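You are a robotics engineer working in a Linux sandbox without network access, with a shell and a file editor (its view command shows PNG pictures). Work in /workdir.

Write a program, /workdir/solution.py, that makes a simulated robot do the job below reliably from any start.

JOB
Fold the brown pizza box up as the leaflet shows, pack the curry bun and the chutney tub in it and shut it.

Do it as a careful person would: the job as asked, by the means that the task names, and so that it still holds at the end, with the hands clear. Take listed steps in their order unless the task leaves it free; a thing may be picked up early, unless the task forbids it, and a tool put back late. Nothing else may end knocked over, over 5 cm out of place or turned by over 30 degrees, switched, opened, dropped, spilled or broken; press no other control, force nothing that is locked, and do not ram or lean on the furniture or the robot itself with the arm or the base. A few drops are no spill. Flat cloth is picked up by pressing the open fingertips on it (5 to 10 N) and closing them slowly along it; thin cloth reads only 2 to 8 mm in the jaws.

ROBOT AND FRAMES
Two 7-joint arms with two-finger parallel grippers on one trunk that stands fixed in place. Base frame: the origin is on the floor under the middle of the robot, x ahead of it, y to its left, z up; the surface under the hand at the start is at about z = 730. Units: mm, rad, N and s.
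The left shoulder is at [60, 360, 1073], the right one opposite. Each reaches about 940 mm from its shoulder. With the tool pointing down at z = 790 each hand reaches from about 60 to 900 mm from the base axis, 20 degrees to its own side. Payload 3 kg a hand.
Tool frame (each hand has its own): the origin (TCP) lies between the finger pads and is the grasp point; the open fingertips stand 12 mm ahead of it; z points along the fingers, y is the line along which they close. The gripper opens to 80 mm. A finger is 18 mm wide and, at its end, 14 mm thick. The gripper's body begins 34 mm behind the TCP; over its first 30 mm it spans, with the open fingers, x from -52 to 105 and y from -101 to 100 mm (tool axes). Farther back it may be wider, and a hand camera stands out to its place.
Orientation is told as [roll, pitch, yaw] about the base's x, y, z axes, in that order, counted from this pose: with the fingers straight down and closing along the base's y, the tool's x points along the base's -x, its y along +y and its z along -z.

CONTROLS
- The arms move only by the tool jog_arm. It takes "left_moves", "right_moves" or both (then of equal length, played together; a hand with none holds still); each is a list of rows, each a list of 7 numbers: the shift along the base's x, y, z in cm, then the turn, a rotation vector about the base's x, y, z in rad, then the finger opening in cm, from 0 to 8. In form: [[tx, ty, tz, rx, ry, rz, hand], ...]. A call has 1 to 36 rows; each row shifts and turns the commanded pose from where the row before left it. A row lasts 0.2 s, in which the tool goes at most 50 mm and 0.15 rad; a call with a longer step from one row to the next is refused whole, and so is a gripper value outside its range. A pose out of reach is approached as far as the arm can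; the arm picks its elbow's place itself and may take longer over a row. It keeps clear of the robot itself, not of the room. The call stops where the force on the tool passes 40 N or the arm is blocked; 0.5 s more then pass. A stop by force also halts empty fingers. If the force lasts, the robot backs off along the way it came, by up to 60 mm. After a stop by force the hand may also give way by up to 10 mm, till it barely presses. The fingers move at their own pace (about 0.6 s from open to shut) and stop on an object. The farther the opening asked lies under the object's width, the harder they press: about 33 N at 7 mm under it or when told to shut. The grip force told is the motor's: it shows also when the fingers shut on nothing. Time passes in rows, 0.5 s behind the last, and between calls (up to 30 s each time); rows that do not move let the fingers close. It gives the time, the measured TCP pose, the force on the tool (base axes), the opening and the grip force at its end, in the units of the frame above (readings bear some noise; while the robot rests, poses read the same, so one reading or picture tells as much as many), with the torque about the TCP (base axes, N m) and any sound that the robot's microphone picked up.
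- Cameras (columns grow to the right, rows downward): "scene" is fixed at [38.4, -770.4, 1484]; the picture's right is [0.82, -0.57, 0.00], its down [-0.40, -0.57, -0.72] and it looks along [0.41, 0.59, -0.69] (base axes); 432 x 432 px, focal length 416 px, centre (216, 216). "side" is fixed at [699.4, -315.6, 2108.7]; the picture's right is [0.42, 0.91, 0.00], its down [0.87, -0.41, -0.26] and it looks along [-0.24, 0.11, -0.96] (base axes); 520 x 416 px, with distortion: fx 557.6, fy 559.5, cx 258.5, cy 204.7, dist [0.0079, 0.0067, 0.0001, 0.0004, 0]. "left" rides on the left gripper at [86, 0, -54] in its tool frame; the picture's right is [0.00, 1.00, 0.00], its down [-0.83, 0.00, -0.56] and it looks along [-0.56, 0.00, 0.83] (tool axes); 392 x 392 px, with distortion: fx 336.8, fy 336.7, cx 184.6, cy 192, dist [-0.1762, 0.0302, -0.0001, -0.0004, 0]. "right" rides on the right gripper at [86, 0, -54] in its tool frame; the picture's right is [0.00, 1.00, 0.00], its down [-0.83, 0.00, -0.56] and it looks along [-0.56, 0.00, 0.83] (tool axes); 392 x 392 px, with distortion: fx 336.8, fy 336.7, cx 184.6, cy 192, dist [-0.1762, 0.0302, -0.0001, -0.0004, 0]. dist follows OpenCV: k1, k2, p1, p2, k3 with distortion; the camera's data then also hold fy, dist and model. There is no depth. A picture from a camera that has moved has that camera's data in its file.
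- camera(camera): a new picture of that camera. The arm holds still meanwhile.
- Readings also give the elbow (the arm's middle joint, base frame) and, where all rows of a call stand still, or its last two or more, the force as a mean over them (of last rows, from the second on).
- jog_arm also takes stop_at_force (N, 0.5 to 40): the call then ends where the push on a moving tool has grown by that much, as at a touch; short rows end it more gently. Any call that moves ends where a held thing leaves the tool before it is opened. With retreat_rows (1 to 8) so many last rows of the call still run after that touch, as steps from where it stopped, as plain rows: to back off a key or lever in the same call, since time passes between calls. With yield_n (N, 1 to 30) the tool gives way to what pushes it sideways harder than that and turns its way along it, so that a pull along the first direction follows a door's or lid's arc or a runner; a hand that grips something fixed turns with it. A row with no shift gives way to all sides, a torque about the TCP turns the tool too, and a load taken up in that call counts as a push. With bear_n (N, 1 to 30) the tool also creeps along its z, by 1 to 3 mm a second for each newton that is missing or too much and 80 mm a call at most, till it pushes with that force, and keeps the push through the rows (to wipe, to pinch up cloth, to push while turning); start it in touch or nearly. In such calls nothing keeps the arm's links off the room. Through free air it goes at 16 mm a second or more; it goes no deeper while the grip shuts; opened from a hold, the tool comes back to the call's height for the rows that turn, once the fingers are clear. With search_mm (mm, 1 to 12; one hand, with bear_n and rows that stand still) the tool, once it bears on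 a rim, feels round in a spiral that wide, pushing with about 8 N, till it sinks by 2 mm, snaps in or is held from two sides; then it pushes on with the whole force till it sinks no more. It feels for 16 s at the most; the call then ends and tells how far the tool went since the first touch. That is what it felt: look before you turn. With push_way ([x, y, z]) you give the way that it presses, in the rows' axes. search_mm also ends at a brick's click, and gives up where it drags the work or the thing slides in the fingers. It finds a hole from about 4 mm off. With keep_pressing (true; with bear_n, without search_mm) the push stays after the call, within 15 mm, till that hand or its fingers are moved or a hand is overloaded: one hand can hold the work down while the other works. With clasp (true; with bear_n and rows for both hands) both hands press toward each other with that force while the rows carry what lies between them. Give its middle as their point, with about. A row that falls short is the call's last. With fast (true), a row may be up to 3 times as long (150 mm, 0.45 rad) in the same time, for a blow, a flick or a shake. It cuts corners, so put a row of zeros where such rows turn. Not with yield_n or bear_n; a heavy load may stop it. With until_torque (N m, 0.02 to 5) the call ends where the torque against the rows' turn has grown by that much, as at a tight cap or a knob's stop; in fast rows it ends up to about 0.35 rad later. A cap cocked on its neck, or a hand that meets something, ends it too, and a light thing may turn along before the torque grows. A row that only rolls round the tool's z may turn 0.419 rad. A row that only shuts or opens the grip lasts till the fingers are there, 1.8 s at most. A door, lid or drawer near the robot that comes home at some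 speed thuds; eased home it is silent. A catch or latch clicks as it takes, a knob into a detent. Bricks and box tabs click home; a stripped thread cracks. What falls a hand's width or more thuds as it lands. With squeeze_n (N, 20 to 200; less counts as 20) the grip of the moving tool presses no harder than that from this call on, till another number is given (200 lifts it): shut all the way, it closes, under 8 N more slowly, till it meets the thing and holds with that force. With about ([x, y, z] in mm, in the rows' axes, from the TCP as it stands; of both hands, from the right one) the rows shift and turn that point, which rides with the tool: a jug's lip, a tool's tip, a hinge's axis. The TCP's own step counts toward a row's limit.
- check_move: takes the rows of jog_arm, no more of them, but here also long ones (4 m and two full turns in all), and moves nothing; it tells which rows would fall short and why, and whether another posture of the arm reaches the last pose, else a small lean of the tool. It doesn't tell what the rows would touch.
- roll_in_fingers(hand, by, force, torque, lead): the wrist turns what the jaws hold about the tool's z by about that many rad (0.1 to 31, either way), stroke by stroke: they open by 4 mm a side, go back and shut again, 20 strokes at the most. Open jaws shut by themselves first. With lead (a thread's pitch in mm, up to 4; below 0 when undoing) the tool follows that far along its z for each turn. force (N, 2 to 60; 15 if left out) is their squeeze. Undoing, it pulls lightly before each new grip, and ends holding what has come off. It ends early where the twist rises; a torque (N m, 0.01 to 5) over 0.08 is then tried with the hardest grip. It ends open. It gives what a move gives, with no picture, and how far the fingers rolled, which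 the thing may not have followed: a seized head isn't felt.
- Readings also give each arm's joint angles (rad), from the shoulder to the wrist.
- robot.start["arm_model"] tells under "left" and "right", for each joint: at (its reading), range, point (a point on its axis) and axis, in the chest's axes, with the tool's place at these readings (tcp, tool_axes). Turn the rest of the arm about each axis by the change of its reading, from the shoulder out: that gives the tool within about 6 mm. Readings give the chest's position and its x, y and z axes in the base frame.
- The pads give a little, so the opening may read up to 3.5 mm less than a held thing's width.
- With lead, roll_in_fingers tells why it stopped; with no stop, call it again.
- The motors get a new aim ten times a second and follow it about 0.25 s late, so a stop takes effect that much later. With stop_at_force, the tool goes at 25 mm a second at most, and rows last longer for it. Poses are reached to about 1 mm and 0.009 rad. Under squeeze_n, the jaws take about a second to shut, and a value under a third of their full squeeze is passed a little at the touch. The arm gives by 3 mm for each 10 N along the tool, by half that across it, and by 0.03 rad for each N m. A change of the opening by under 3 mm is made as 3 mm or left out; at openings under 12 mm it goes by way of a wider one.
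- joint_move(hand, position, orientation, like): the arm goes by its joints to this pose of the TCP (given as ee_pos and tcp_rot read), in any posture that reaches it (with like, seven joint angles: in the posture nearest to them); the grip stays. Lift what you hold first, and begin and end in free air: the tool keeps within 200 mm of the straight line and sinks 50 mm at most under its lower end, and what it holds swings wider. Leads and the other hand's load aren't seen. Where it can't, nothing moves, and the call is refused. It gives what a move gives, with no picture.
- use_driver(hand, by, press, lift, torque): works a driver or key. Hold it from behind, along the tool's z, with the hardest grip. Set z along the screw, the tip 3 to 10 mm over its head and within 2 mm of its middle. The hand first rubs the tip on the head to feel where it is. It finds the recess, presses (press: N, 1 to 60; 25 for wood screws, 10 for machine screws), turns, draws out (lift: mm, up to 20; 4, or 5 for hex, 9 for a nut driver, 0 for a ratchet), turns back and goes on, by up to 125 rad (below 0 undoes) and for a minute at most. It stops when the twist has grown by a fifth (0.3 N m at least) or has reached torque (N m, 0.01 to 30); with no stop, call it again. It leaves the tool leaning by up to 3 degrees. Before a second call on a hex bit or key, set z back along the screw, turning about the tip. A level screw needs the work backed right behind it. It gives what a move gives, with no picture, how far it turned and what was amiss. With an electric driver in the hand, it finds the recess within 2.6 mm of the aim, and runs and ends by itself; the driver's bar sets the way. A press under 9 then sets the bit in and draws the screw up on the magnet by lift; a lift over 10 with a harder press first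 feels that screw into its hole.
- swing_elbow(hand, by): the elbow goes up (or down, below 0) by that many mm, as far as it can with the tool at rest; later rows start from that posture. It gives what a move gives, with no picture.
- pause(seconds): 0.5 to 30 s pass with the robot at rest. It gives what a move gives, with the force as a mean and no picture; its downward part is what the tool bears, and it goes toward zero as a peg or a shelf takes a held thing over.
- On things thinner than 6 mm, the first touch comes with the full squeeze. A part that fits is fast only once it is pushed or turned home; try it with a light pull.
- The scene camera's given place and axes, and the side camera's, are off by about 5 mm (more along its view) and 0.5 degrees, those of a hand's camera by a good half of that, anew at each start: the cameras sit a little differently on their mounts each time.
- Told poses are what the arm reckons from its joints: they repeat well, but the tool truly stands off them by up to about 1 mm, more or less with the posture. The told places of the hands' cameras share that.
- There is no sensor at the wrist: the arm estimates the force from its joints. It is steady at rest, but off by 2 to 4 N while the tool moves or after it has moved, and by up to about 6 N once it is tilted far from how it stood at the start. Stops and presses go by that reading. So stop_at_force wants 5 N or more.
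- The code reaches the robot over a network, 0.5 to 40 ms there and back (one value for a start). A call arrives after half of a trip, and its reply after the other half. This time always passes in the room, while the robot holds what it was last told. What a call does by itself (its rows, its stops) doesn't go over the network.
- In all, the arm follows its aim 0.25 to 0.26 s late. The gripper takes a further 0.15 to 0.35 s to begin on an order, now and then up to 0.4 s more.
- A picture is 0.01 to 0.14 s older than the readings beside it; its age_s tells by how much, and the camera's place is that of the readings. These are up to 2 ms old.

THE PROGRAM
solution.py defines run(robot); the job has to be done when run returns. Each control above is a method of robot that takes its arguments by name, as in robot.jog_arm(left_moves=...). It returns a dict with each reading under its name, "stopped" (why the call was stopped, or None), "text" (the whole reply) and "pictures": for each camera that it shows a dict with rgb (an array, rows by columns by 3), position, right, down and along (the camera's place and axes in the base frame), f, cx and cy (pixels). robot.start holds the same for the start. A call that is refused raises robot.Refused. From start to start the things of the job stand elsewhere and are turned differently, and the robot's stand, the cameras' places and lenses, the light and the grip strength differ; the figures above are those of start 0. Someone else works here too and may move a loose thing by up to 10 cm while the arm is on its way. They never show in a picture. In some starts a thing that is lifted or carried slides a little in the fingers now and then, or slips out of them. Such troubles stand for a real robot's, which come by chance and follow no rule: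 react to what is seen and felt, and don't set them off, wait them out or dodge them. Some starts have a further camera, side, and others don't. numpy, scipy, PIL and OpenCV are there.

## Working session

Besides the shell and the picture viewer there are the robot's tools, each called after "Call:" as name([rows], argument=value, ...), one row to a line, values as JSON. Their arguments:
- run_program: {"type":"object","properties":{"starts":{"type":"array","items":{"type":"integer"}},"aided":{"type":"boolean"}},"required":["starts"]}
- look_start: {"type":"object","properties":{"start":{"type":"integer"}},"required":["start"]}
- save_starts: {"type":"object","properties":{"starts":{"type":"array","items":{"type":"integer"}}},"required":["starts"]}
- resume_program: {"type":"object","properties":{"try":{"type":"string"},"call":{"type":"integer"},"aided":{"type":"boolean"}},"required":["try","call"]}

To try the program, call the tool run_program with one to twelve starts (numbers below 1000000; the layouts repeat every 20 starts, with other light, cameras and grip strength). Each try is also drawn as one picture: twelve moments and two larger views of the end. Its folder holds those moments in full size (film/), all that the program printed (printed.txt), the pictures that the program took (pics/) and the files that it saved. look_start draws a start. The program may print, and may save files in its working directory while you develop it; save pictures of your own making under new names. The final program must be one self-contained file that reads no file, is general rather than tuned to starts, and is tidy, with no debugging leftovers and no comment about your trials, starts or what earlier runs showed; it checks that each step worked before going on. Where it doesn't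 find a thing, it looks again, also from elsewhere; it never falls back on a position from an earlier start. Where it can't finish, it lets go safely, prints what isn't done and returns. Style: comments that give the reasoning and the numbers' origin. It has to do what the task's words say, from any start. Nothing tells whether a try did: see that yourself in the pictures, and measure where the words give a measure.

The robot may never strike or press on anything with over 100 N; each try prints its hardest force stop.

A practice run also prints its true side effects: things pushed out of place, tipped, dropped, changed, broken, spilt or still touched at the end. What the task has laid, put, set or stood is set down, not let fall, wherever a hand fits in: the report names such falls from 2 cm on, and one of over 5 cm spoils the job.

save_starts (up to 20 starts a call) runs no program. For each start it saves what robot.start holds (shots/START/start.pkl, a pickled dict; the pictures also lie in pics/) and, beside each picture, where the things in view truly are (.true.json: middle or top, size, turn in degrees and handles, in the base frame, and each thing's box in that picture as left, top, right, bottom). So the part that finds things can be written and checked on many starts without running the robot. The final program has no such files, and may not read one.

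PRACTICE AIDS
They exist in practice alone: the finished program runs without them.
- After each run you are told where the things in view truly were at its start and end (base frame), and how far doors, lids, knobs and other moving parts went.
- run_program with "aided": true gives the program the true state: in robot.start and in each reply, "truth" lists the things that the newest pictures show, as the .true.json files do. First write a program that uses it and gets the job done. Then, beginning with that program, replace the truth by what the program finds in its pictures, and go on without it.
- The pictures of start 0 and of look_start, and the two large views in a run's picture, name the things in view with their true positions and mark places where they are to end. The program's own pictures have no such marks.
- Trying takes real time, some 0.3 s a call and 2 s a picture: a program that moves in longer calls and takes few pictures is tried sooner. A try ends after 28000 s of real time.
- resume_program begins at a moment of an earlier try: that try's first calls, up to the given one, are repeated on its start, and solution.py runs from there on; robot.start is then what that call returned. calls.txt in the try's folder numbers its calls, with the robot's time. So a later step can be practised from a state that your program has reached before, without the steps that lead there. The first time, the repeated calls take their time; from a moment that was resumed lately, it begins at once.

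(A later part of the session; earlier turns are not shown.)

```bash
cd /workdir; cat src/c_sight.py src/d_hands.py
```

```text
# ---------------------------------------------------------------------------------------- seeing

class Camera:
    """What is learnt about a hand camera: its colour cast and how far it sits off its told place."""

    MOUNT_ERROR = vec(3, 3, 3, 0.005, 0.005, 0.005)     # mm and rad: a good half of 5 mm and 0.5 degrees

    def __init__(self):
        self.gains = None
        self.offset = np.zeros(6)

    def balance(self, rgb):
        """The table is grey and fills most of the first picture: make it so."""
        rgb = np.asarray(rgb, np.float32)
        if self.gains is None:
            top = rgb.max(axis=2)
            pale = rgb[(top > 60) & (top < 240) & (rgb.min(axis=2) > 0.72 * top)]
            self.gains = np.median(pale[:, 1:2] / pale, axis=0)
        return rgb * self.gains


def hand_blocks(opening, own):
    """Blocks in the tool frame (low and high corner) that enclose a hand, with a few mm to spare."""
    blocks = [((-13, opening / 2 - 4, -15), (13, opening / 2 + 19, 16)),
              ((-15, opening / 2 - 4, -45), (15, opening / 2 + 32, -15))]
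    blocks += [((x0, -y1, z0), (x1, -y0, z1)) for (x0, y0, z0), (x1, y1, z1) in blocks]
    return blocks if own else blocks + [((-55, -105, -110), (110, 105, -30)), ((-110, -110, -400), (110, 110, -110))]


def card_coloured(rgb):
    """Card has about 35 % less blue than green and 20 % less green than red. The table and the
    leaflet are paler, the board and the floor redder."""
    red, green, blue = np.moveaxis(rgb, -1, 0)
    return (green - blue > 0.17 * green + 3) & (green > 0.66 * red) & (green < 1.05 * red)


class Picture:
    """A hand camera's picture, with the places of both hands at that moment."""

    def __init__(self, camera, data, hands):
        self.camera = camera
        self.rgb = camera.balance(data['rgb'])
        self.yellow = self.rgb[..., 1] - self.rgb[..., 2]
        self.told_eye = vec(*data['position'])
        self.told_axes = np.column_stack([data['right'], data['down'], data['along']])
        self.focal, self.centre = vec(data['f'], data['fy']), vec(data['cx'], data['cy']) - 0.5
        self.lens = vec(*data['dist'])
        self.hands = hands      # (TCP, tool axes, blocks) of each

    def view(self):
        offset = self.camera.offset
        return self.told_eye + self.told_axes @ offset[:3], self.told_axes @ cv2.Rodrigues(offset[3:])[0]

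    def project(self, points):
        """Columns and rows of points; far off the picture for those that are out of view."""
        eye, axes = self.view()
        x, y, z = np.moveaxis((points - eye) @ axes, -1, 0)
        ahead = np.hypot(x, y) < 1.1 * z
        x, y = x / np.where(ahead, z, np.inf), y / np.where(ahead, z, np.inf)
        k1, k2, p1, p2, k3 = self.lens
        r2 = x * x + y * y
        scale = 1 + r2 * (k1 + r2 * (k2 + r2 * k3))
        bent = np.stack([x * scale + 2 * p1 * x * y + p2 * (r2 + 2 * x * x),
                         y * scale + 2 * p2 * x * y + p1 * (r2 + 2 * y * y)], axis=-1)
        return np.where(ahead[..., None], self.centre + self.focal * bent, -1e3)

    def rays(self, pixels):
        matrix = np.array([[self.focal[0], 0, self.centre[0]], [0, self.focal[1], self.centre[1]], [0, 0, 1]])
        flat = cv2.undistortPoints(np.asarray(pixels, float).reshape(-1, 1, 2), matrix, self.lens)[:, 0]
        return unit(np.column_stack([flat, np.ones(len(flat))]) @ self.view()[1].T)

    def hidden(self, rays):
        """Which of the rays meet a hand."""
        hit = np.zeros(rays.shape[:-1], bool)
        for tcp, tool, blocks in self.hands:
            eye, own_rays = tool.T @ (self.view()[0] - tcp), rays @ tool + 1e-12
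            for low, high in blocks:
                a, b = (low - eye) / own_rays, (high - eye) / own_rays
                hit |= np.maximum(np.minimum(a, b).max(axis=-1), 0) < np.maximum(a, b).min(axis=-1)
        return hit

    def within(self, pixels, margin=1):
        return ((pixels > margin) & (pixels < np.array(self.yellow.shape[::-1]) - 1 - margin)).all(axis=-1)

    def grid(self, step=4):
        """Rays through a grid of pixels that no hand hides, and whether each shows card."""
        rows, columns = np.mgrid[step // 2:self.rgb.shape[0]:step, step // 2:self.rgb.shape[1]:step].reshape(2, -1)
        rays = self.rays(np.column_stack([columns, rows]))
        clear = ~self.hidden(rays)
        return rays[clear], card_coloured(self.rgb[rows, columns])[clear]


def sample(image, pixels):
    return cv2.remap(image, pixels.astype(np.float32), None, cv2.INTER_LINEAR, borderMode=cv2.BORDER_REPLICATE)


class Outline:
    """The points of a box's rim that stand out against the background in one picture, each matched
    with the place nearby where the card's colour really ends."""

    def __init__(self, box, picture, reach):
        self.picture = picture
        eye = picture.view()[0]
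        owners, own_points, along, outward = [], [], [], []
        for index, (name, turn, shift, own_eye, height) in enumerate(box.faces(eye)):
            panel = PANELS[name]
            owners.append(np.full(len(panel.rim), index))
            own_points.append(np.column_stack([panel.rim, np.full(len(panel.rim), height)]))
            outward.append(panel.outward @ turn[:, :2].T)
            along.append(np.cross(outward[-1], turn[:, 2]))
        self.owners, self.own_points, along, outward = map(np.concatenate, (owners, own_points, along, outward))

        points = self.points(box)
        pixels, rays = picture.project(points), unit(points - eye)
        aside = unit(np.cross(rays, along))
        aside *= np.sign((aside * outward).sum(axis=1, keepdims=True))
        pixel, gap = 1 / picture.focal[0], 5 / np.linalg.norm(points - eye, axis=1, keepdims=True)
        keep = picture.within(pixels, 4) & box.covers(eye, rays - 3 * pixel * aside)
        for angle in (pixel, gap / 2, gap, 5 * pixel):      # slits under 5 mm show no background
            keep &= ~box.covers(eye, rays + angle * aside)
        keep &= ~picture.hidden(rays)
        self.owners, self.own_points, pixels = self.owners[keep], self.own_points[keep], pixels[keep]
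        self.normals = unit((picture.project(points + along)[keep] - pixels) @ [[0, -1], [1, 0]])
        self.normals *= np.sign((self.normals * (picture.project(points + aside)[keep] - pixels)).sum(axis=1, keepdims=True))
        self.targets, self.found = self._match(pixels, reach) if keep.any() else (pixels, np.zeros(0, bool))

    def _match(self, pixels, reach):
        """The steepest fall of yellow along each normal, within reach pixels."""
        steps = np.arange(-reach - 3, reach + 3.1, 0.5)
        profile = sample(self.picture.yellow, pixels[:, None] + steps[:, None] * self.normals[:, None])
        fall = cv2.filter2D(profile, -1, np.array([[1, 2, 2, 1.5, 0, -1.5, -2, -2, -1]]) / 6.5)
        best = 6 + np.argmax(fall[:, 6:-6] * (1 - 0.3 * (steps[6:-6] / reach) ** 2), axis=1)
        before, peak, after = (fall[np.arange(len(best)), best + i] for i in (-1, 0, 1))
        fine = np.clip(0.25 * (after - before) / np.maximum(2 * peak - before - after, 1e-3), -0.5, 0.5)
        targets = pixels + (steps[best] + fine)[:, None] * self.normals
        inside = sample(self.picture.rgb, (targets - 2.5 * self.normals)[:, None])[:, 0]
        return targets, card_coloured(inside) & (peak > 0.3 * (inside[:, 1] - inside[:, 2])) & (peak > 6)

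    def points(self, box):
        turns, shifts = map(np.array, zip(*box.frames().values()))
        return np.einsum('nij,nj->ni', turns[self.owners], self.own_points) + shifts[self.owners]

    def misses(self, box):
        """How many pixels the matched points lie off the rim of this box."""
        return ((self.picture.project(self.points(box)) - self.targets) * self.normals).sum(axis=1)[self.found]


def fit_box(box, pictures, loose, cameras=(), reaches=(16, 8, 4, 3)):
    """Fits the values named in loose (name: how far it may be off) and the given cameras' offsets to the
    pictures. Returns the box and the share of its rim that then lies on an edge."""
    names = list(loose)
    guess = np.concatenate([[box[name] for name in names], np.zeros(6 * len(cameras))])
    spread = np.concatenate([[loose[name] for name in names], *[Camera.MOUNT_ERROR] * len(cameras)])
    values = np.concatenate([guess[:len(names)], *[camera.offset for camera in cameras]])

    def take(values):
        for camera, offset in zip(cameras, values[len(names):].reshape(-1, 6)):
            camera.offset = offset.copy()
        return box.but(zip(names, values))

    for reach in reaches:
        outlines = [Outline(take(values), picture, reach) for picture in pictures]

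        def errors(values):
            # Neighbouring points err alike, so each counts less than its own 0.3 pixel would suggest.
            trial = take(values)
            misses = np.concatenate([outline.misses(trial) for outline in outlines])
            return np.concatenate([misses / (1 + (4 * misses / reach) ** 2) ** 0.4, (values - guess) / spread])

        values = least_squares(errors, values, x_scale=spread, max_nfev=12).x
    box = take(values)
    on_edge = sum((np.abs(outline.misses(box)) < 2).sum() for outline in outlines)
    return box, on_edge / max(sum(len(outline.found) for outline in outlines), 100)


def agreement(box, grids):
    """Pixels of card that this box would cover, less those of background that it would."""
    return sum((2 * card[box.covers(eye, rays)] - 1).sum() for eye, rays, card in grids)


def sweep(box, pictures, choices):
    """Sets each value (name: what to try) in turn to what agrees best with the pictures; of equally
    good ones, to that nearest to its present value."""
    grids = [(picture.view()[0], *picture.grid()) for picture in pictures]
    for name, values in choices:
        box = max((box.but({name: value}) for value in values),
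                  key=lambda trial: agreement(trial, grids) - 0.1 * abs(trial[name] - box[name]))
    return box


class TopView:
    """Several pictures laid out on the table's plane: rows run along x, columns along y."""

    CELL = 2.0
    CORNER = vec(100, -800)
    SHAPE = (400, 700)

    def __init__(self, pictures, height=0.0):
        self.places = self.CORNER + self.CELL * np.moveaxis(np.indices(self.SHAPE), 0, -1)
        points = np.dstack([self.places, np.full(self.SHAPE, TABLE_Z + height)])
        self.rgb, self.contrast = np.zeros((*self.SHAPE, 3), np.float32), np.zeros(self.SHAPE, np.float32)
        nearest = np.full(self.SHAPE, np.inf)
        for picture in pictures:
            rays, pixels = points - picture.view()[0], picture.project(points)
            distance = np.linalg.norm(rays, axis=-1)
            better = picture.within(pixels, 3) & (distance < nearest)
            better[better] = ~picture.hidden(rays[better])
            nearest[better] = distance[better]
            self.rgb[better] = sample(picture.rgb, pixels)[better]
            # Change of brightness across 3 pixels, as a share of it: the same in light and shade.
            grey = np.log(cv2.GaussianBlur(picture.rgb[..., 1], (0, 0), 1.0) + 25)
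            self.contrast[better] = sample(cv2.morphologyEx(grey, cv2.MORPH_GRADIENT, np.ones((3, 3))), pixels)[better]
        self.seen = np.isfinite(nearest)

    def footprint(self, box):
        """Cells under the box."""
        mask = np.zeros(self.SHAPE, np.uint8)
        for name, (turn, shift) in box.frames().items():
            corners = PANELS[name].corners @ turn[:2, :2].T + shift[:2]
            cv2.fillConvexPoly(mask, np.rint((corners - self.CORNER) / self.CELL).astype(np.int32)[:, ::-1], 1)
        return mask

    def find_box(self, box):
        """The place where the box, folded as given, covers most card and has least round it."""
        card = np.where(card_coloured(self.rgb), 1, -1).astype(np.float32) * self.seen
        half = 190      # cells: the blank reaches 350 mm from the middle of its base
        card = cv2.copyMakeBorder(card, half, half, half, half, cv2.BORDER_CONSTANT, value=0)
        x, y = self.CORNER + self.CELL * half

        def best_at(yaw):
            inner = self.footprint(box.but({'x': x, 'y': y, 'yaw': yaw}))[:2 * half + 1, :2 * half + 1]
            pattern = 2.0 * inner - cv2.dilate(inner, np.ones((21, 21)))
            _, score, _, (column, row) = cv2.minMaxLoc(cv2.matchTemplate(card, pattern.astype(np.float32), cv2.TM_CCORR))
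            return score, *self.places[row, column], yaw

        rough = max(map(best_at, range(-180, 180, 6)))[3]
        return box.but(zip(Box.PLACE, max(map(best_at, range(rough - 4, rough + 5)))[1:]))

    def table_edge(self):
        """The x at which the grey table begins."""
        grey = self.seen & (self.rgb.min(axis=2) > 0.75 * self.rgb.max(axis=2)) & (self.rgb[..., 1] > 60)
        table = (grey | card_coloured(self.rgb)).sum(axis=1) > 0.6 * self.seen.sum(axis=1)
        deep = np.convolve(table, np.ones(30), 'valid') == 30
        return self.places[np.argmax(deep), 0, 0]

    def clutter(self, box):
        """Places of the sharp edges on the table that are not the box's own; shadows are softer."""
        sharp = (self.contrast > 0.16) & ~cv2.dilate(self.footprint(box), np.ones((9, 9))).astype(bool)
        sharp &= self.places[..., 0] > self.table_edge() + 12
        _, labels, stats, _ = cv2.connectedComponentsWithStats(sharp.astype(np.uint8))
        return self.places[sharp & (stats[labels, cv2.CC_STAT_AREA] > 15)]


# ---------------------------------------------------------------------------------------- moving

class Hands:
    """Moves the hands. Places are those of the fingertips' middle, in the frame last set."""

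    # Joint angles with the elbows swung out (about 35 and 55 degrees), which keeps the wrists apart.
    POSTURE = {LEFT: [-0.28, 0.68, 1.15, 2.13, -0.83, 0.89, -0.2],
               RIGHT: [1.68, -0.96, -1.52, 2.63, -1.2, 1.07, -0.47]}
    ROWS_A_CALL = 36
    ROW_TURN = 0.13        # rad, under the 0.15 allowed

    def __init__(self, robot):
        self.robot = robot
        self.reading = robot.start
        self.aim = {hand: self.pose(hand) for hand in (LEFT, RIGHT)}
        self.grip = {LEFT: OPEN, RIGHT: OPEN}
        self.set_frame(0, 0, 0)

    def set_frame(self, x, y, yaw):
        self.origin, self.axes = vec(x, y, TABLE_Z), turn_z(yaw)

    def pose(self, hand):
        """Measured TCP and tool axes in the base frame."""
        turn = Rotation.from_euler('xyz', self.reading[hand + '_tcp_rot']).as_matrix()
        return vec(*self.reading[hand + '_ee_pos']), turn @ DOWN

    def _tip_of(self, tcp, tool):
        return self.axes.T @ (tcp + TIP_AHEAD * tool[:, 2] - self.origin)

    def tip(self, hand):
        return self._tip_of(*self.pose(hand))

    def aimed_tip(self, hand):
        return self._tip_of(*self.aim[hand])

    def aimed_tool(self, hand):
        return self.axes.T @ self.aim[hand][1]

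    def force(self, hand):
        return self.axes.T @ vec(*self.reading[hand + '_contact_force'])

    def opening(self, hand):
        return self.reading[hand + '_opening']

    def _placed(self, tip, tool):
        tool = self.axes @ tool
        return self.origin + self.axes @ vec(*tip) - TIP_AHEAD * tool[:, 2], tool

    def _rows(self, hand, stops, tool, grip, step):
        """Rows through the stops: each a place, or a pair of a place and tool axes."""
        tool = self.aimed_tool(hand) if tool is None else tool
        grip = self.grip[hand] if grip is None else grip
        rows, (tcp, axes) = [], self.aim[hand]
        for stop in stops:
            to_tcp, to_axes = self._placed(*stop) if len(stop) == 2 else self._placed(stop, tool)
            shift, turn = to_tcp - tcp, Rotation.from_matrix(to_axes @ axes.T).as_rotvec()
            count = max(1, math.ceil(np.linalg.norm(shift) / step), math.ceil(np.linalg.norm(turn) / self.ROW_TURN))
            rows += [[float(n) for n in (*shift / count / 10, *turn / count, grip / 10)]] * count
            tcp, axes = to_tcp, to_axes
        return rows

    def _play(self, rows, **options):
        length = max(map(len, rows.values()))
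        rows = {hand: own + [[0.0] * 6 + own[-1][6:]] * (length - len(own)) for hand, own in rows.items()}
        for first in range(0, length, self.ROWS_A_CALL):
            part = {hand: own[first:first + self.ROWS_A_CALL] for hand, own in rows.items()}
            self.reading = self.robot.jog_arm(**{hand + '_moves': own for hand, own in part.items()}, **options)
            for hand, own in part.items():
                tcp, axes = self.aim[hand]
                for row in own:
                    tcp, axes = tcp + 10 * vec(*row[:3]), Rotation.from_rotvec(row[3:6]).as_matrix() @ axes
                self.aim[hand], self.grip[hand] = (tcp, axes), 10 * own[-1][6]
            short = [f'{key}: {text}' for key, text in self.reading.items() if 'out of reach' in key]
            if self.reading['stopped'] or short:
                self.aim = {hand: self.pose(hand) for hand in self.aim}
                if short or 'stop_at_force' not in options:
                    raise Failed(short[0] if short else self.reading['stopped'])
                return

    def go(self, hand, *stops, tool=None, grip=None, step=40, **options):
        """Through the stops, at most step mm a row."""
        self._play({hand: self._rows(hand, stops, tool, grip, step)}, **options)

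    def fly(self, hand, *stops, **options):
        """A move that ends in free air. The arm settles about 1 mm off its aim; taking the measured
        pose as the aim makes the next move correct that."""
        self.go(hand, *stops, **options)
        self.aim[hand] = self.pose(hand)

    def go_both(self, left, right, grip=None, step=40, **options):
        self._play({hand: self._rows(hand, stops, None, grip, step)
                    for hand, stops in ((LEFT, left), (RIGHT, right))}, **options)

    def shift(self, hand, *by, **options):
        self.go(hand, self.aimed_tip(hand) + by, **options)

    def jaws(self, hand, grip, rows=3, **options):
        self.go(hand, *[self.aimed_tip(hand)] * rows, grip=grip, **options)

    def wait(self, seconds):
        self.reading = self.robot.pause(seconds=seconds)

    def take_posture(self, hand, tip, tool):
        tcp, axes = self._placed(tip, tool)
        angles = Rotation.from_matrix(axes @ DOWN.T).as_euler('xyz')
        self.reading = self.robot.joint_move(hand=hand, position=tcp.tolist(), orientation=angles.tolist(),
                                             like=self.POSTURE[hand])
        self.aim[hand] = self.pose(hand)
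        if self.reading['stopped']:
            raise Failed(self.reading['stopped'])
```

```bash
cd /workdir; cat dev/b2.py
```

```text
def press(g, h, q, R, depth, grip=80):
    air(g, h, [(q[0], q[1], 12)], R, grip=grip, step=30)
    g.go(h, [(q[0], q[1], 4), (q[0], q[1], 3 - depth)], step=2.5)

def begin(g):
    g.frame()
    posture(g, 'right', (0,-120,150), RR, 55)
    posture(g, 'left', (0,150,150), RL, 35)
    g.cam('left'); g.cam('right')

def edge_path(a, L, pre, d):
    """finger's leading bottom corner, (out, up) from the hinge's foot"""
    c, s = cs(a)
    if a <= 90: return np.array([(L - pre)*c + 1.5*s, 1.5 + L*s - 1.5*c - d - pre*s*0.3])
    r = L - d
    return np.array([r*c + 1.5*s, 1.5 + r*s - 1.5*c])

def pry(g, h, P, L, pre, R, grip):
    air(g, h, [P((L+7,8))], R, grip=grip, step=30); g.go(h, [P((L+6,-2))], step=2.5)
    dz = g.tip(h)[2] - P((0,0))[2]
    Q = lambda q: P(q) + [0, 0, dz]
    for k in range(3):
        g.go(h, [Q((L+6,0.8)), Q((L-3.5,0.8)), Q((L-3.5,-2.5)), Q((L-pre,-2.5))], step=3); g.show('bite %.1f' % dz, [h])
        g.go(h, [Q(edge_path(a,L,pre+a/20,2.5)) for a in range(6,49,7)], step=8); g.show('lift', [h])
        f = np.linalg.norm(g.force(h)); l = np.linalg.norm(lag(g, h))
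        g.go(h, [Q((L+6,35)), Q((L+6,6))], step=15); g.show('rest f %.1f lag %.1f' % (f, l), [])
        if f > 3.5 and l > 1.5: break
        pre += 1
    else: raise Fail('pry')
    return Q

def sides(g):
    press(g, 'right', (0,-55), RR, 10); g.show('press')
    for sg, k in ((1,'Ls'),(-1,'Rs')):
        R = ry(2.5*sg) @ RL
        def P(q): return np.array([sg*(86.4 + q[0] - 39.5), 58, q[1] + 2.3])
        g.go('left', [P((55,80))], R, grip=80)
        P = pry(g, 'left', P, 43.4, 10, R, 80); g.frame()
        g.go('left', [P((48,2)), P((40,2))], step=10)
        g.go('left', [P(edge_path(a,43.4,5,10)) for a in range(20,91,10)] + [P(edge_path(a,43.4,0,10)) for a in (100,110,120,128)], step=6); g.show('over')
        for i in range(2):
            g.frame()
            cyc = [P(edge_path(a,43.4,0,10)) for a in (95,65,50,65,95,120,128)]
            g.go('left', cyc*4, step=30); g.show('cycles')
        g.go('left', [P((5,34)), P((30,34)), P((30,80))], step=20); g.show('rest')

def ear(g, h, R, sg, e, top, lean=70, n=1):
    """sg: side, e: +1 front, -1 back"""
    c, s = cs(lean)
    def P(phi, r=36, gap=0):
        cp, sp = cs(phi)
        hinge = np.array([86.4 + 30*c/s, 88])
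        d = np.array([-sp, cp]); nn = np.array([cp, sp])
        q = hinge + r*d + (14*abs(cp) + 9*abs(sp) + 1.5 + gap)*nn
        return np.array([sg*q[0], e*q[1], 24 + 8*sp*c/0.34])
    air(g, h, [P(0,gap=16)+[0,0,50]], R, grip=0)
    g.go(h, [P(0,gap=16)] + [P(a) for a in range(0, top+1, 15)], step=15); g.show(f'ear {top}', [h])
    if n > 1: g.go(h, [P(a) for a in (top-30, top-60, top-80, top-60, top-30, top)]*(n-1), step=30); g.show('cycles', [h])
    g.go(h, [P(a) for a in range(top-15, 44, -15)] + [P(45,gap=10), P(45,gap=10)+[0,0,40]], step=20); g.show('ear rest', [h])

def back_ears(g):
    g.frame()
    g.go('left', [(0,112,80)], RL); press(g, 'left', (0,112), RL, 8); g.show('left holds')
    g.go('right', [(0,-55,70),(0,-130,80)], RR)
    ear(g, 'right', RR, 1, -1, 150, n=3); ear(g, 'right', RR, -1, -1, 150)

def RB(lean=15): return rx(lean) @ RR
def pinch_side(g, sg, v, depth):
    R = RB()
    air(g, 'right', [(sg*92,v,75),(sg*92,v,14)], R, grip=80, step=25)
    g.go('right', [(sg*92,v,9), (sg*86.4,v,9)], step=3)
    g.by('right', (0,0,0), grip=0, rest=4, squeeze_n=35); g.show('pinched %.1f' % g.last['right_opening'])
    if depth: g.by('right', (0,0,-depth), step=2); g.show('pressed', ['right'])

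def front_ears(g):
    g.frame()
    g.go('left', [(0,112,70),(0,160,80)], RL)
    g.go('right', [(0,-120,150)], RR, grip=80); posture(g, 'right', (0,-80,150), RR, 55)
    press(g, 'right', (0,-55), RR, 8); g.frame()
    ear(g, 'left', RL, 1, 1, 105); ear(g, 'left', RL, -1, 1, 105)
    g.go('left', [(0,200,80)], RL); g.show('ears done')

def fw_lift(g):
    g.frame(); h = 'left'; L = 90.3
    def P(q): return np.array([0, 91.7 + q[0] + 9, q[1]])
    P = pry(g, h, P, L, 6, RL, 0)
    g.go(h, [P((L+6,2)), P((L-3,2))], step=10)
    g.go(h, [P(edge_path(a,L,3,15)) for a in range(20,91,10)], step=10); g.show('up 90', [h])
    g.go(h, [P(edge_path(a,L,3,15)) for a in (100,110)], step=10); g.show('up 110', [h])
    g.go(h, [P(edge_path(a,L,3,15)) for a in (90,70,50)] + [P((100,70))], step=20); g.show('rest')

def prop(g):
    g.frame()
    g.go('right', [(0,-55,75)], RR, grip=80)
    pinch_side(g, 1, -65, 7)

def fw_up(g):
    g.frame()
    g.go('left', [(0,215,100)], R0, grip=30); air(g, 'left', [(0,215,45)])
    for q in ((140,50),(120,62),(100,72),(85,76),(74,71),(66,64),(61,57),(58,52)):
        g.go('left', [(0, q[0] + 29, q[1])], step=8); g.show(f'roof {q}', ['left'])

def unpinch(g):
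    g.by('right', (0,0,7), step=3); g.by('right', (0,0,0), grip=80, rest=2); g.by('right', (0,0,60))

def side2(g):
    g.frame()
    unpinch(g); g.show('let go')
    pinch_side(g, -1, -65, 0)
    g.go('left', [(0, 83, 45)], step=4); g.show('roof down', ['left'])

def inner(g):
    for q in ((81,38),(80,30),(80,20),(80,10)):
        g.go('left', [(0,)+q], step=4)
    g.by('right', (0,0,0), grip=80, rest=2); g.by('right', (0,0,60)); g.show('let go')

def click(g):
    def sh(t):
        g.show(f'{t} {g.last["left_opening"]} {g.last["left_grip_force"]}', ['left'])
        return g.last["left_opening"] < 13
    g.go('left', [(0,80,4.5)], step=2); sh('low')
    for k in range(3):
        g.go('left', [(0,85,4.5)]*8, grip=0, squeeze_n=200, step=2)
        if sh('shut'): break
        g.by('left', (0,0,0), rest=12)
        if sh('wait'): break
        g.by('left', (0,0,0), rest=2, grip=32); sh('open')
    log([l for l in g.last['text'].split('\n') if 'left_' not in l and 'right_' not in l and 'chest' not in l])
    g.by('left', (0,0,0), rest=5, grip=30); sh('open')

def seat(g):
    g.by('left', (0,0,60)); g.frame()
    air(g, 'left', [(0,88,56)], R0, grip=0)
    for w in (46,43,40):
        g.go('left', [(0,88,w)], step=2); g.show(f'seat {w}', ['left'])
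    g.go('left', [(0,88,60)]); g.show('seated')

def slide(g):
    g.go('right', [(0,-200,150)], RR)
    air(g, 'left', [(0,88,60)]*3, R0, grip=40); g.go('left', [(0,88,25)], step=15)
    g.by('left', (0,0,0), grip=0, rest=4, squeeze_n=20)
    g.by('left', (0,80,0), step=15); g.show('slid', ['left']); g.frame()
    g.by('left', (0,0,0), grip=40, rest=2); g.by('left', (0,0,60)); g.frame(); g.show('free')

def earmax(g):
    g.go('left', [(0,200,150)], R0, grip=80); posture(g, 'left', (0,100,150), RL, 35)
    press(g, 'left', (0,60), RL, 5)
    posture(g, 'right', (60,-120,150), RR, 55)
    air(g, 'right', [(56,-112,70), (56,-112,20)], RR, grip=0)
    g.go('right', [(56,-90,20),(52,-70,20),(55,-55,20)], step=10); g.show('ear', ['right'])
    for u in (60,64,67,70,73):
        g.go('right', [(u,-50,20)], step=3); g.show(f'ear {u}', ['right'])
    g.go('right', [(52,-55,20),(52,-75,20),(56,-112,20),(56,-112,70)], step=15); g.show('ear rest')

def overfold(g, h, P, L):
    g.go(h, [P((L+4,2)), P((L-3,2))], step=10)
    g.go(h, [P(edge_path(a,L,5,8)) for a in range(20,91,10)] + [P(edge_path(a,L,0,8)) for a in (100,110,120)], step=6); g.show('over 120', [h])
    for a in (135,150,165):
        g.go(h, [P(edge_path(a,L,0,8))], step=3); g.show(f'over {a}', [h])
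        if np.linalg.norm(g.force(h)) > 14: break
    g.go(h, [P(edge_path(b,L,0,8)) for b in range(a-15,40,-15)] + [P((L,L)), P((L,70))], step=20); g.show('rest')

def hold(g, h, q, R, want=27):
    press(g, h, q, R, 8)
    for k in range(3):
        f = g.force(h)[2]
        if f > want - 2: break
        g.by(h, (0,0,-(want - f)/3), step=2.5)
    g.show('hold %.1f' % g.ctip(h)[2], [h])

def wing(g, h, sg, v, Rh):
    R = ry(2.5*sg) @ Rh
    def P(q): return np.array([sg*(81.8 + q[0] - 39.5), v, q[1] + 2.3])
    g.go(h, [P((42,70))], R, grip=80); g.cam(h)
    P = pry(g, h, P, 34, 9, R, 80); g.frame()
    overfold(g, h, P, 34)

def wing1(g):
    g.frame()
    g.go('right', [(0,-298,90)], RR, grip=80); hold(g, 'right', (0,-298), RR)
    g.go('left', [(0,60,90),(0,-150,90)], RL); g.frame(); log(sw(g))
    wing(g, 'left', -1, -187, RL)

def wing2(g):
    g.go('left', [(0,-165,70)], RL); hold(g, 'left', (0,-165), RL)
    g.go('right', [(0,-298,70)], RR); g.frame()
    wing(g, 'right', 1, -278, RR)

def flap0(g):
    g.go('right', [(0,-361,70)], RR, grip=0)
    g.by('left', (0,0,20)); hold(g, 'left', (0,-185), RL); g.frame()

def flap(g):
    h = 'right'; L = 34.5; pre = 8
    for name, R, G, off in (('outer', R0, 0, (0,-14,0)), ('yaw60', rz(60) @ rx(2.5) @ R0, 80, rz(60) @ np.array([-9,39.5,2.3]) + [-20,0,0])):
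        def P(q): return np.array([0, -307.5 - q[0], q[1]]) + off
        g.go(h, [P((L+20,50))], grip=G); g.go(h, [P((L+20,50))], R); g.frame()
        air(g, h, [P((L+7,8))], R, step=30)
        g.go(h, [P((L+7,2.5))], step=3); g.go(h, [P((L+7,-1.5))], step=0.8); g.show('touch ' + name, [h])
        if g.last['stopped']: raise Fail('stop')
        g.go(h, [P((L+7,0.8)), P((L-3.5,0.8)), P((L-3.5,-2.5)), P((L-pre,-2.5))], step=2); g.show('bite', [h])
        for a in (12,20,28,36,48):
            g.go(h, [P(edge_path(a,L,pre,2.5))]); g.show(f'a {a} {g.ctip(h)[1:]} fl {now(g,"fl")}', [h])
            if np.linalg.norm(g.force(h)) < 3: break
        g.go(h, [P((L+6,25)), P((L+16,60))]); g.show('rest', []); log(now(g,'fl'))
        if now(g,'fl') > 8: break
    else: raise Fail('flap')
    def P(q): return np.array([0, -307.5 - q[0] - 9, q[1]])
    g.go(h, [P((L+16,60))], RR, grip=0); air(g, h, [P((L+6,8))]); g.frame()
    overfold(g, h, P, L)

def ear2(g):
    g.go('left', [(0,-185,70),(0,55,70)], RL); hold(g, 'left', (0,55), RL, 18); g.frame()
    g.go('right', [(0,-300,90)], RR, grip=0); posture(g, 'right', (0,-150,100), RR, 55)
    air(g, 'right', [(-56,-112,70), (-56,-112,20)], RR, grip=0)
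    g.go('right', [(-56,-90,20),(-52,-70,20),(-55,-57,20),(-64,-55,20)], step=8); g.show('ear', ['right'])
    g.go('right', [(-52,-57,20),(-52,-75,20),(-56,-112,20),(-56,-112,70)], step=15); g.show('ear rest')

def flatten(g, h, R, sg, v, F):
    def P(q): return np.array([sg*(81.8 + q[0] + 14), v, q[1]])
    g.go(h, [P((25,70))], R, grip=0); air(g, h, [P((20,26))])
    g.go(h, [P(edge_path(a,34,0,8)) for a in range(70,161,10)], step=6); g.show('160', [h])
    for w in (9,7,5):
        g.go(h, [P((-25,w))], step=1.5); g.show(f'w {w}', [h])
    if F:
        g.go(h, [P((-25,1))], step=1); g.show(f'hard', [h]); g.by(h, (0,0,0), rest=15); g.show('dwell', [h])
    g.go(h, [P(edge_path(a,34,0,8)) for a in range(160,80,-15)] + [P((20,30)), P((20,70))], step=15); g.show('rest', []); g.frame()

def crease(g):
    g.go('right', [(0,-112,75),(0,-280,75)], RR)
    g.go('left', [(0,55,70),(0,-160,70)], RL); hold(g, 'left', (0,-160), RL); g.frame()
    flatten(g, 'right', RR, 1, -275, 0)
    g.go('right', [(0,-290,70)], RR, grip=80); hold(g, 'right', (0,-290), RR); g.go('left', [(0,-160,70)]); g.frame()
    flatten(g, 'left', RL, -1, -175, 1)
    g.go('left', [(0,55,75)], RL, grip=80); g.go('right', [(0,-290,70)])

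def clamp(g):
    R = rx(-25) @ RL
    g.go('left', [(0,55,75)], RL); g.frame(); air(g, 'left', [(-87,80,80)], R, grip=40)
    g.go('left', [(-87,60,24)], step=15)
    g.by('left', (0,0,0), grip=0, rest=4, squeeze_n=35); g.by('left', (0,0,-5), step=2); g.show('clamp %.1f' % g.last['left_opening'], ['left'])

def lid1(g):
    g.frame(); h = 'right'; H = np.array([0,-91.6,1.5])
    def W(th, flex):
        F = H + rx(-th) @ np.array([0,-216,0]); R = rx(9 - th + flex)
        return (F + R @ np.array([0,0,14]), R @ R0)
    q, R = W(0,0)
    g.go(h, [q + [0,0,60]], RR, grip=40); air(g, h, [q + [0,0,50]], R); g.go(h, [q], R, step=15)
    g.by(h, (0,0,0), grip=0, rest=4, squeeze_n=25); g.show('pinch %.1f' % g.last['right_opening'], [h])
    for a in ((5,10,15,20,26,33,40),(47,54,60,65,70)):
        g.go(h, [W(t, t*0.75) for t in a], step=25); g.show(f'lift {a[-1]}')
    g.go(h, [W(t, 12 + (t*0.75-12)*(t-28)/42) for t in (64,58,50,42,35,28)], step=25); g.show('back', [h])
    g.by(h, (0,0,0), grip=50, rest=2); g.by(h, g.B.T @ g.cmd[h][1][:,2] * -50); g.show('free', [h])

def push_path(a, r=160):
    """a: 0..90 back wall rising, 90..180 lid coming down"""
    if a <= 90:
        c, s = cs(a); p = np.array([0, -91.6 - (43+r)*c - 1.5*s, 1.5 + (43+r)*s - 1.5*c]); t = 30
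    else:
        c, s = cs(a-90); p = np.array([0, -91.6 + r*s - 1.5*c, 44.5 + r*c + 1.5*s]); t = 30 - (a-90)/6
    return (p + rx(t) @ np.array([0,-9,0]), rx(t) @ RR)

def lid2(g):
    g.frame(); h = 'right'; a = now(g,'bw') + now(g,'lid') - 4
    q, R = push_path(a)
    g.go(h, [q + [0,-50,90]], R, grip=0); air(g, h, [q + [0,-45,0]], R); g.go(h, [q], step=20); g.show('under', [h])
    for a1 in (60,90,110,130):
        g.go(h, [push_path(t, np.interp(t,(70,120),(160,120))) for t in np.linspace(a+3,a1,4)], step=25); g.show(f'{a1}', [h]); a = a1
    if now(g,'lid') < 30: raise Fail('lid')
    g.by('left', (0,0,5), step=2); g.by('left', (0,0,0), grip=40, rest=2); g.show('open')
    g.go('left', [(-87,100,62),(-87,130,62)]); air(g, 'left', [(0,140,58),(0,140,28)], grip=0); g.go('left', [(0,102,28)], step=10); g.show('left stops')

def lid3(g):
    h = 'right'
    g.go(h, [push_path(t,120) for t in (134,138,142)], step=6); g.show('142', [h])
    g.go('left', [(0,150,40)], step=10); g.show('left away', []); g.frame()
    for a in (148,154,160):
        g.go(h, [push_path(a,120)], step=6); g.show(f'{a}', [h]); g.frame()
    g.go('left', [(0,135,52)], rx(-35) @ RL); g.cam('left'); g.frame()

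def lid4(g):
    h = 'right'; t = 20; R = rx(t) @ R0; ey = rx(t) @ np.array([0,1,0])
    def top(v, a): return np.array([0, v, 46 + (v + 91.6)*math.tan(math.radians(90-a))])
    g.go('left', [(0,150,52)])
    g.go(h, [top(0,70) + [0,0,1]], R, step=5); g.show('R0', [h]); g.frame()
    for G in (20,40,60,80):
        g.go(h, [top(-24,70) - ey*G/2 + [0,0,1]]*3, R, grip=G, step=5)
    g.show('open', [h]); g.frame()
    g.go(h, [top(-24,78) - ey*40], step=2); g.frame(); g.go(h, [top(-18,78) - ey*40], step=2); g.show('78', [h]); g.frame()
    for v in (99,93,89,86):
        g.go('left', [(0,v,53.5)], step=5); g.show(f'flap {v}')
    for a in (80,82,84):
        g.go(h, [top(-18,a) - ey*40], step=1); g.show(f'{a}')
    g.go('left', [(0,140,58)]); g.show('left off', [])
    for a in (87,90,93,97):
        g.go(h, [top(-18,a) - ey*40], step=1); g.show(f'{a}', [h])
        if np.linalg.norm(g.force(h)) > 22: break
    g.cam('left')
    g.by(h, (0,0,15), step=5); g.show('off'); g.by(h, (0,0,45), step=10); g.show('off'); g.cam('left')

def after(g):
    g.frame()
    g.go('right', [(0,-200,200)], R0); g.go('left', [(0,200,200)], RL)
    for k in range(2):
        g.last = g.r.pause(seconds=30); g.cam('left'); log([(k, now(g,k)) for k in ('bw','lid','fl')])
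    g.cam('right')

def creep(g):
    g.frame(); h = 'right'
    g.go('right', [(0,-340,70)], RR, grip=0)
    g.go('left', [(0,-185,75)], RL); hold(g, 'left', (0,-185), RL); g.frame()
    def P(q): return np.array([0, -307.5 - q[0] - 9, q[1]])
    air(g, h, [P((20,26))])
    def fold(top, w, t):
        g.go(h, [P(edge_path(a,34,0,8)) for a in range(70,top+1,10)] + ([P((-25,w))] if w is not None else []), step=6); 
        if t: g.last = g.r.pause(seconds=t); g.n += 1
        a = now(g,'fl'); f = g.force(h)
        g.go(h, [P(edge_path(a,34,0,8)) for a in range(top,80,-15)] + [P((20,26))], step=15); log(top, w, t, 'at', a, f, 'rest', now(g,'fl'))
    fold(130, None, 0); fold(130, None, 25); fold(160, None, 0); fold(160, None, 25); fold(160, 4, 0); fold(160, 4, 25)
    g.last = g.r.pause(seconds=20); g.n += 1; log('later', now(g,'fl'))
    g.go(h, [P((20,70))]); g.go('left', [(0,-185,75),(0,55,75)], RL)

def base(g):
    g.frame()
    hold(g, 'left', (0,55), RL, 15)

def lift(g):
    g.frame(); h = 'right'; H = np.array([0,-91.6,1.5])
    def W(th): return (H + rx(-th) @ np.array([81.8,-170,12]), rx(15 - th*0.8) @ RR)
    q, R = W(0)
    air(g, h, [q + [0,-13,50]], R, grip=30); g.go(h, [q], R, step=15)
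    g.by(h, (0,0,0), grip=0, rest=4, squeeze_n=20); g.show('pinch %.1f' % g.last['right_opening'], [h])
    for a in ((5,10,15,20,26,33,40),(47,54,60,65,70)):
        g.go(h, [W(t) for t in a], step=25); g.show(f'lift {a[-1]}', [h])
    g.go(h, [W(t) for t in (64,58,50,42,35,28,22)], step=25); g.show('back', [h])
    g.by(h, (0,0,0), grip=30, rest=2); g.by(h, g.B.T @ g.cmd[h][1][:,2] * -50); g.show('free', [h])

def raise1(g):
    g.frame(); h = 'right'; a = now(g,'bw') + now(g,'lid') - 4
    q, R = push_path(a)
    g.go(h, [q + [0,-50,90]], R, grip=0); air(g, h, [q + [0,-45,0]], R); g.go(h, [q], step=20)
    g.go(h, [push_path(t) for t in np.linspace(a+3,102,12)], step=25); g.show('102', [h])
    g.go(h, [push_path(t) for t in np.linspace(95,35,8)], step=25); g.show('back', [h])
    g.go('left', [(0,55,80),(0,130,80)], RL); g.show('off', [])

def shut(g):
    g.frame(); h = 'right'
    air(g, 'left', [(0,125,70)], rx(-40) @ RL, grip=0); g.go('left', [(0,98,43.5)], step=8); g.show('stop', ['left']); a = 35
    for a1 in (70,100,120,135,150,160):
        g.go(h, [push_path(t, np.interp(t,(90,150),(160,115))) for t in np.linspace(a+3,a1,4)], step=15); g.show(f'{a1}', [h]); a = a1
    g.go('left', [(0,140,55)]); g.show('left off', [])
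    for t in (165,169,172,176,180,182):
        g.go(h, [push_path(t,115)], step=2); g.show(f'{t}', [h])
    g.by(h, (0,0,15), step=5); g.show('off'); g.by(h, (0,0,65), step=10); g.show('off')
    g.last = g.r.pause(seconds=15); g.n += 1; g.show('later'); g.cam('left')

def lean_path(a, r, t):
    """open hand closing along v: the front finger on the lid's outer face"""
    if a <= 90:
        c, s = cs(a); p = np.array([0, -91.6 - (43+r)*c - 1.5*s, 1.5 + (43+r)*s - 1.5*c])
    else:
        c, s = cs(a-90); p = np.array([0, -91.6 + r*s - 1.5*c, 44.5 + r*c + 1.5*s])
    y = 54 if 180 - a > t else 40
    return (p - rx(t) @ np.array([0,y,0]), rx(t) @ R0)

def dwell(g):
    g.frame(); h = 'right'; a = now(g,'bw') + now(g,'lid') - 4
    q, R = push_path(a)
    g.go(h, [q + [0,-50,90]], R, grip=0); air(g, h, [q + [0,-45,0]], R); g.go(h, [q], step=20)
    g.go(h, [push_path(t) for t in np.linspace(a+3,103,12)], step=25); g.show('103', [h])
    g.last = g.r.pause(seconds=30); g.n += 1
    g.go(h, [push_path(t) for t in np.linspace(95,35,8)] + [(push_path(35)[0] + [0,-30,0], R)], step=25); g.show('back', [h])
    g.go('left', [(0,55,80),(0,150,150)], RL); g.show('off', [])

def shut2(g):
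    g.frame(); h = 'right'; RS = rx(-60) @ RR
    g.go('left', [(0,170,130)], R0, grip=0); g.go('left', [(0,170,130)], RR)
    air(g, 'left', [(0,125,70)], RS, grip=0); g.go('left', [(0,97,45)], step=8); g.show('stop', ['left']); a = 35; log(sw(g))
    q, R = lean_path(a,160,30)
    air(g, h, [q + [0,-25,0]], R, grip=80)
    for a1 in (70,100,120,135,150,160,165):
        g.go(h, [lean_path(t, np.interp(t,(110,145),(160,87)), np.interp(t,(130,160),(30,20))) for t in np.linspace(a+3,a1,4)], step=15) if a1 < 160 else g.go(h, [top(-20, a1-90)], step=4)
        g.show(f'{a1}', [h]); a = a1
    g.cam('left')

def top(v, a):
    return (np.array([0, v, 46 + (v + 91.6)*math.tan(math.radians(90-a))]) - rx(20) @ np.array([0,40,0]), rx(20) @ R0)

def shut3(g):
    h = 'right'
    g.go(h, [top(-17, 76)], step=1.5); g.show('76', [h])
    g.go('left', [(0,112,45),(0,112,56.5)], step=8); g.cam('left')
    for v in (95,90,86,83):
        g.go('left', [(0,v,56.5)], step=3); g.show(f'flap {v}')
    for a in (79,82):
        g.go(h, [top(-17,a)], step=1); g.show(f'{a}')
    g.go('left', [(0,125,58)], step=5); g.show('left off', [])
    for a in (86,90,94):
        g.go(h, [top(-17,a)], step=1); g.show(f'{a}', [h])
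        if np.linalg.norm(g.force(h)) > 15: break
    g.cam('left')
    g.by(h, (0,-4,15), step=5); g.show('off'); g.by(h, (0,0,65), step=10)
    g.last = g.r.pause(seconds=10); g.n += 1; g.show('later', []); g.cam('left')

def run(robot):
    staged(robot, [crease, base, lid1, dwell, shut2, shut3])
```

```bash
cd /workdir; cat dev/wrap.py dev/off.py dev/x3.py dev/mk.py; cat lg pv
```

```text
# ---- development harness (never part of the final program)
import pickle as _pickle, base64 as _b64, traceback as _tb, time as _time
np.set_printoptions(precision=1, suppress=True, linewidth=200)
_LOG = open('log.txt', 'w', buffering=1)
def log(*a): print(*a, file=_LOG)
_SHORT = {'left side':'Ls','right side':'Rs','left front ear':'Lfe','right front ear':'Rfe','left back ear':'Lbe','right back ear':'Rbe','front wall':'fw','wall top':'wt','inner wall':'iw','back wall':'bw','lid':'lid','left lid wing':'Lw','right lid wing':'Rw','lid flap':'fl'}
class Spy:
    """Passes calls on, and logs each with the truth if there is any."""
    def __init__(s, robot, n=0):
        s._r = robot; s.start = robot.start; s.Refused = robot.Refused; s.n = n; s.seen = {}; s.hands = None; s.shots = []; s.truth = {}; s.t0 = _time.time()
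    def __getattr__(s, name):
        def call(**kw):
            import sys
            s.n += 1
            f = sys._getframe(1); who = []
            while f:
                n = f.f_code.co_name
                if not n.startswith(('_', '<')) and n not in ('go', 'fly', 'shift', 'jaws', 'go_both', 'run', 'call'): who.append(n)
                f = f.f_back
            try: r = getattr(s._r, name)(**kw)
            except Exception as e:
                log(f'[{s.n}] {name} REFUSED {e}'); raise
            s.note(name, kw, r, who[0] if who else '')
            return r
        return call
    def note(s, name, kw, r, who):
        out = f'[{s.n}] {who}'
        H = s.hands
        if name == 'camera':
            s.shots.append({'n': s.n, 'cam': kw['camera'], 'pic': r['pictures'][kw['camera']], 'truth': r.get('truth'), 'reading': {k: v for k, v in H.reading.items() if k not in ('pictures', 'truth', 'text', 'arm_model')}})
            out += ' cam ' + kw['camera']
        elif H is not None and 'left_ee_pos' in r:
            old = H.reading; H.reading = r
            for h in (LEFT, RIGHT):
                if h + '_moves' in kw or kw.get('hand') == h or np.linalg.norm(H.force(h)) > 9:
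                    out += ' %s(%.1f %.1f %.1f) F(%.0f %.0f %.0f)' % (h[0].upper(), *H.tip(h), *H.force(h))
                    if r[h + '_grip_force'] > 0.8 and r[h + '_opening'] > 1: out += ' g%.1f/%.1fN' % (r[h + '_opening'], r[h + '_grip_force'])
            H.reading = old
        if r.get('truth'): s.truth.update({t['name']: t for t in r['truth']})
        for k, v in _SHORT.items():
            t = s.truth.get('brown pizza box ' + k)
            if t and abs(t['now'] - s.seen.get(v, 0)) > 2.2: s.seen[v] = t['now']; out += f" {v}={t['now']:.0f}"
        for k, v in (('brown pizza box', 'box'), ('curry bun', 'bun'), ('chutney tub', 'tub'), ('serving board', 'board'), ('pizza box leaflet', 'leaf')):
            t = s.truth.get(k)
            if t:
                now = np.array(t['centre'] + [(t['yaw'] + (360 if v == 'box' else 180)) % 360 - 180, t['tilt']])
                if v not in s.seen or np.abs(now - s.seen[v]).max() > 1.5: s.seen[v] = now; out += ' %s<%.0f %.0f %.0f %.0f/%.0f>' % (v, *now)
        if r.get('stopped'): out += ' STOP ' + r['stopped'][:110]
        for k in r:
            if 'out of reach' in k: out += ' SHORT ' + r[k][:110]
        for l in r.get('text', '').split('\n'):
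            if l and not l.startswith(('left', 'right', 'chest', 'time', 'stop')) and name != 'camera': out += ' | ' + l[:80]
        log(out)
    def dump(s):
        for d in s.shots: d['pic'] = dict(d['pic']); d['pic']['rgb'] = cv2.imencode('.png', np.asarray(d['pic']['rgb']))[1].tobytes()
        _pickle.dump(s.shots, open('shots.pkl', 'wb'))
        log('real time %.0f s' % (_time.time() - s.t0))
"""offline helpers: load the pictures of a run as Picture objects"""
import sys, pickle, glob, os
os.chdir('/workdir')
for f in ('a_head','b_box','c_sight'): exec(open(f'src/{f}.py').read())
from PIL import Image
np.set_printoptions(precision=2, suppress=True, linewidth=200)
TN = {'left side':('side',1),'right side':('side',-1),'left front ear':('ear',1,1),'right front ear':('ear',-1,1),'left back ear':('ear',1,-1),'right back ear':('ear',-1,-1),'front wall':'front wall','wall top':'wall top','inner wall':'inner wall','back wall':'back wall','lid':'lid','left lid wing':('wing',1),'right lid wing':('wing',-1),'lid flap':'flap'}
def load(run):
    S = pickle.load(open(glob.glob(f'runs/{run}*')[0] + '/shots.pkl', 'rb')); cams = {LEFT: Camera(), RIGHT: Camera()}; T = {}
    for d in S:
        if d['cam'] not in cams: continue
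        d['pic']['rgb'] = cv2.imdecode(np.frombuffer(d['pic']['rgb'], np.uint8), 1); r = d['reading']
        hands = [(vec(*r[h + '_ee_pos']), Rotation.from_euler('xyz', r[h + '_tcp_rot']).as_matrix() @ DOWN, hand_blocks(r[h + '_opening'], h == d['cam'])) for h in cams]
        d['P'] = Picture(cams[d['cam']], d['pic'], hands)
        T = {**T, **{t['name']: t for t in d['truth'] or []}}; d['T'] = T
        if 'brown pizza box' in T:
            b = T['brown pizza box']
            d['box'] = Box({'x': b['centre'][0], 'y': b['centre'][1], 'yaw': (b['yaw'] + 360) % 360 - 180., **{v: T['brown pizza box ' + k]['now'] for k, v in TN.items() if 'brown pizza box ' + k in T}})
    return [d for d in S if 'P' in d], cams
def draw(box, P, k=2, reach=3):
    im = cv2.resize(np.clip(P.rgb, 0, 255).astype(np.uint8), None, fx=k, fy=k, interpolation=cv2.INTER_CUBIC)
    o = Outline(box, P, reach); q = P.project(o.points(box)); m = np.zeros(len(q)); m[o.found] = o.misses(box)
    for p, f, e in zip(q, o.found, m): cv2.circle(im, tuple(int(v) for v in (p + .5) * k), 1, (0, 160, 0) if f and abs(e) < 1 else (0, 0, 255) if f else (255, 0, 0), -1)
    return im
def sheet(ims, cols=3, name='tmp/a.png'):
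    h, w = ims[0].shape[:2]; W = np.zeros((h * ((len(ims) + cols - 1) // cols), w * cols, 3), np.uint8)
    for i, im in enumerate(ims): W[i // cols * h:i // cols * h + h, i % cols * w:i % cols * w + w] = im
    Image.fromarray(W).save(name)
def run(robot):
    spy = Spy(robot); H = spy.hands = Hands(spy)
    try: body(spy, H)
    except Failed as e: log('FAILED', e)
    spy.dump()
def tb(spy):
    b = spy.truth['brown pizza box']; return np.array([*b['centre'][:2], (b['yaw'] + 360) % 360 - 180.])
def body(spy, H):
    LIM = 3.5 if spy.start['left_ee_pos'][0] > 550 else 6.0
    H.take_posture(RIGHT, (470, -480, 200), ACROSS[RIGHT]); H.take_posture(LEFT, (470, 60, 200), ACROSS[LEFT])
    spy.camera(camera='left')
    b = spy.truth['curry bun']; yaw = (b['yaw'] + 90 + 135) % 180 - 135
    H.set_frame(*b['centre'][:2], yaw)
    H.fly(LEFT, (20, 0, 160), tool=DOWN); spy.camera(camera='left')
    H.fly(LEFT, (0, 0, 70)); spy.camera(camera='left')
    H.go(LEFT, (0, 0, 16), step=15, grip=70); H.jaws(LEFT, 56)
    for g in (46, 43, 40, 37, 34):
        try: H.jaws(LEFT, g, rows=5)
        except Failed as e: log(e)
        log('asked', g, H.opening(LEFT), H.reading['left_grip_force'])
        if H.reading['left_grip_force'] > LIM: break
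    H.shift(LEFT, 0, 0, 12, step=6); spy.camera(camera='left'); log(H.opening(LEFT), H.reading['left_grip_force'], spy.truth['curry bun'])
    H.shift(LEFT, 0, 0, 20, step=10);  H.shift(LEFT, 80, 0, 0, step=25); H.shift(LEFT, -80, 0, 0, step=25); H.shift(LEFT, 0, 0, -20, step=10); log(spy.truth['curry bun'])
    H.shift(LEFT, 0, 0, -12, step=3)
    try: H.jaws(LEFT, 64)
    except Failed as e: log(e)
    H.shift(LEFT, 0, 0, 100); spy.camera(camera='left')
    b = spy.truth['chutney tub']; H.set_frame(*b['centre'][:2], yaw)
    H.fly(LEFT, (20, 0, 140), grip=80); spy.camera(camera='left'); H.fly(LEFT, (0, 0, 70)); spy.camera(camera='left')
    H.go(LEFT, (0, 0, 16), step=15, grip=70); H.jaws(LEFT, 54)
    for g in (47, 44):
        H.jaws(LEFT, g, rows=5, squeeze_n=20); log('asked', g, H.opening(LEFT), H.reading['left_grip_force'])
        if H.reading['left_grip_force'] > LIM: break
    H.shift(LEFT, 0, 0, 12, step=6); spy.camera(camera='left'); log(spy.truth['chutney tub']); H.shift(LEFT, 0, 0, -12, step=3)
    try: H.jaws(LEFT, 70)
    except Failed as e: log(e)
    H.shift(LEFT, 0, 0, 100); spy.camera(camera='left')
"""mk.py body.py [run stage]: builds solution.py; with a run and a stage it embeds the state saved there."""
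import sys, base64, glob, pickle
src = open('dev/lib1.py').read() + open('dev/lib2.py').read()
if len(sys.argv) > 2:
    d = glob.glob(f'runs/{sys.argv[2]}*')[0]
    b = open(f'{d}/state_{sys.argv[3]}.pkl', 'rb').read()
    print('resume', d[5:], 'call', pickle.loads(b)['n'])
    src += f'STATE = pickle.loads(__import__("base64").b64decode({base64.b64encode(b)!r}))\n'
else: src += 'STATE = None\n'
open('solution.py', 'w').write(src + open(sys.argv[1]).read())
#!/bin/bash
d=$(ls -d /workdir/runs/* | tail -1); echo $d; sed -E "s/ box\[[ 0.-]{0,2}[01]\.[0-9]? +-?[01]\.[0-9]? +0.7\] 17[67].0//; ${1:-}" $d/log.txt; grep -A12 Traceback $d/printed.txt
#!/usr/bin/env python3
"""pv [run] n [size]: the last n pictures of a run side by side in tmp/a.png"""
import sys,glob
from PIL import Image
a=sys.argv[1:]
d=sorted(glob.glob('/workdir/runs/*'))[-1]
if len(a[0])==3: d=glob.glob(f'/workdir/runs/{a[0]}*')[0]; a=a[1:]
n=int(a[0]); s=int(a[1]) if len(a)>1 else 560
fs=sorted(glob.glob(d+'/pics/*.png'))[-n:]
c=min(n,max(1,1700//s)); W=Image.new('RGB',(s*c,s*((n+c-1)//c)))
for i,f in enumerate(fs):
    im=Image.open(f); k=s/max(im.size)
    W.paste(im.resize((int(im.size[0]*k),int(im.size[1]*k)),Image.LANCZOS),((i%c)*s,(i//c)*s))
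W.save('/workdir/tmp/a.png'); print([f.split('/')[-1] for f in fs])
```

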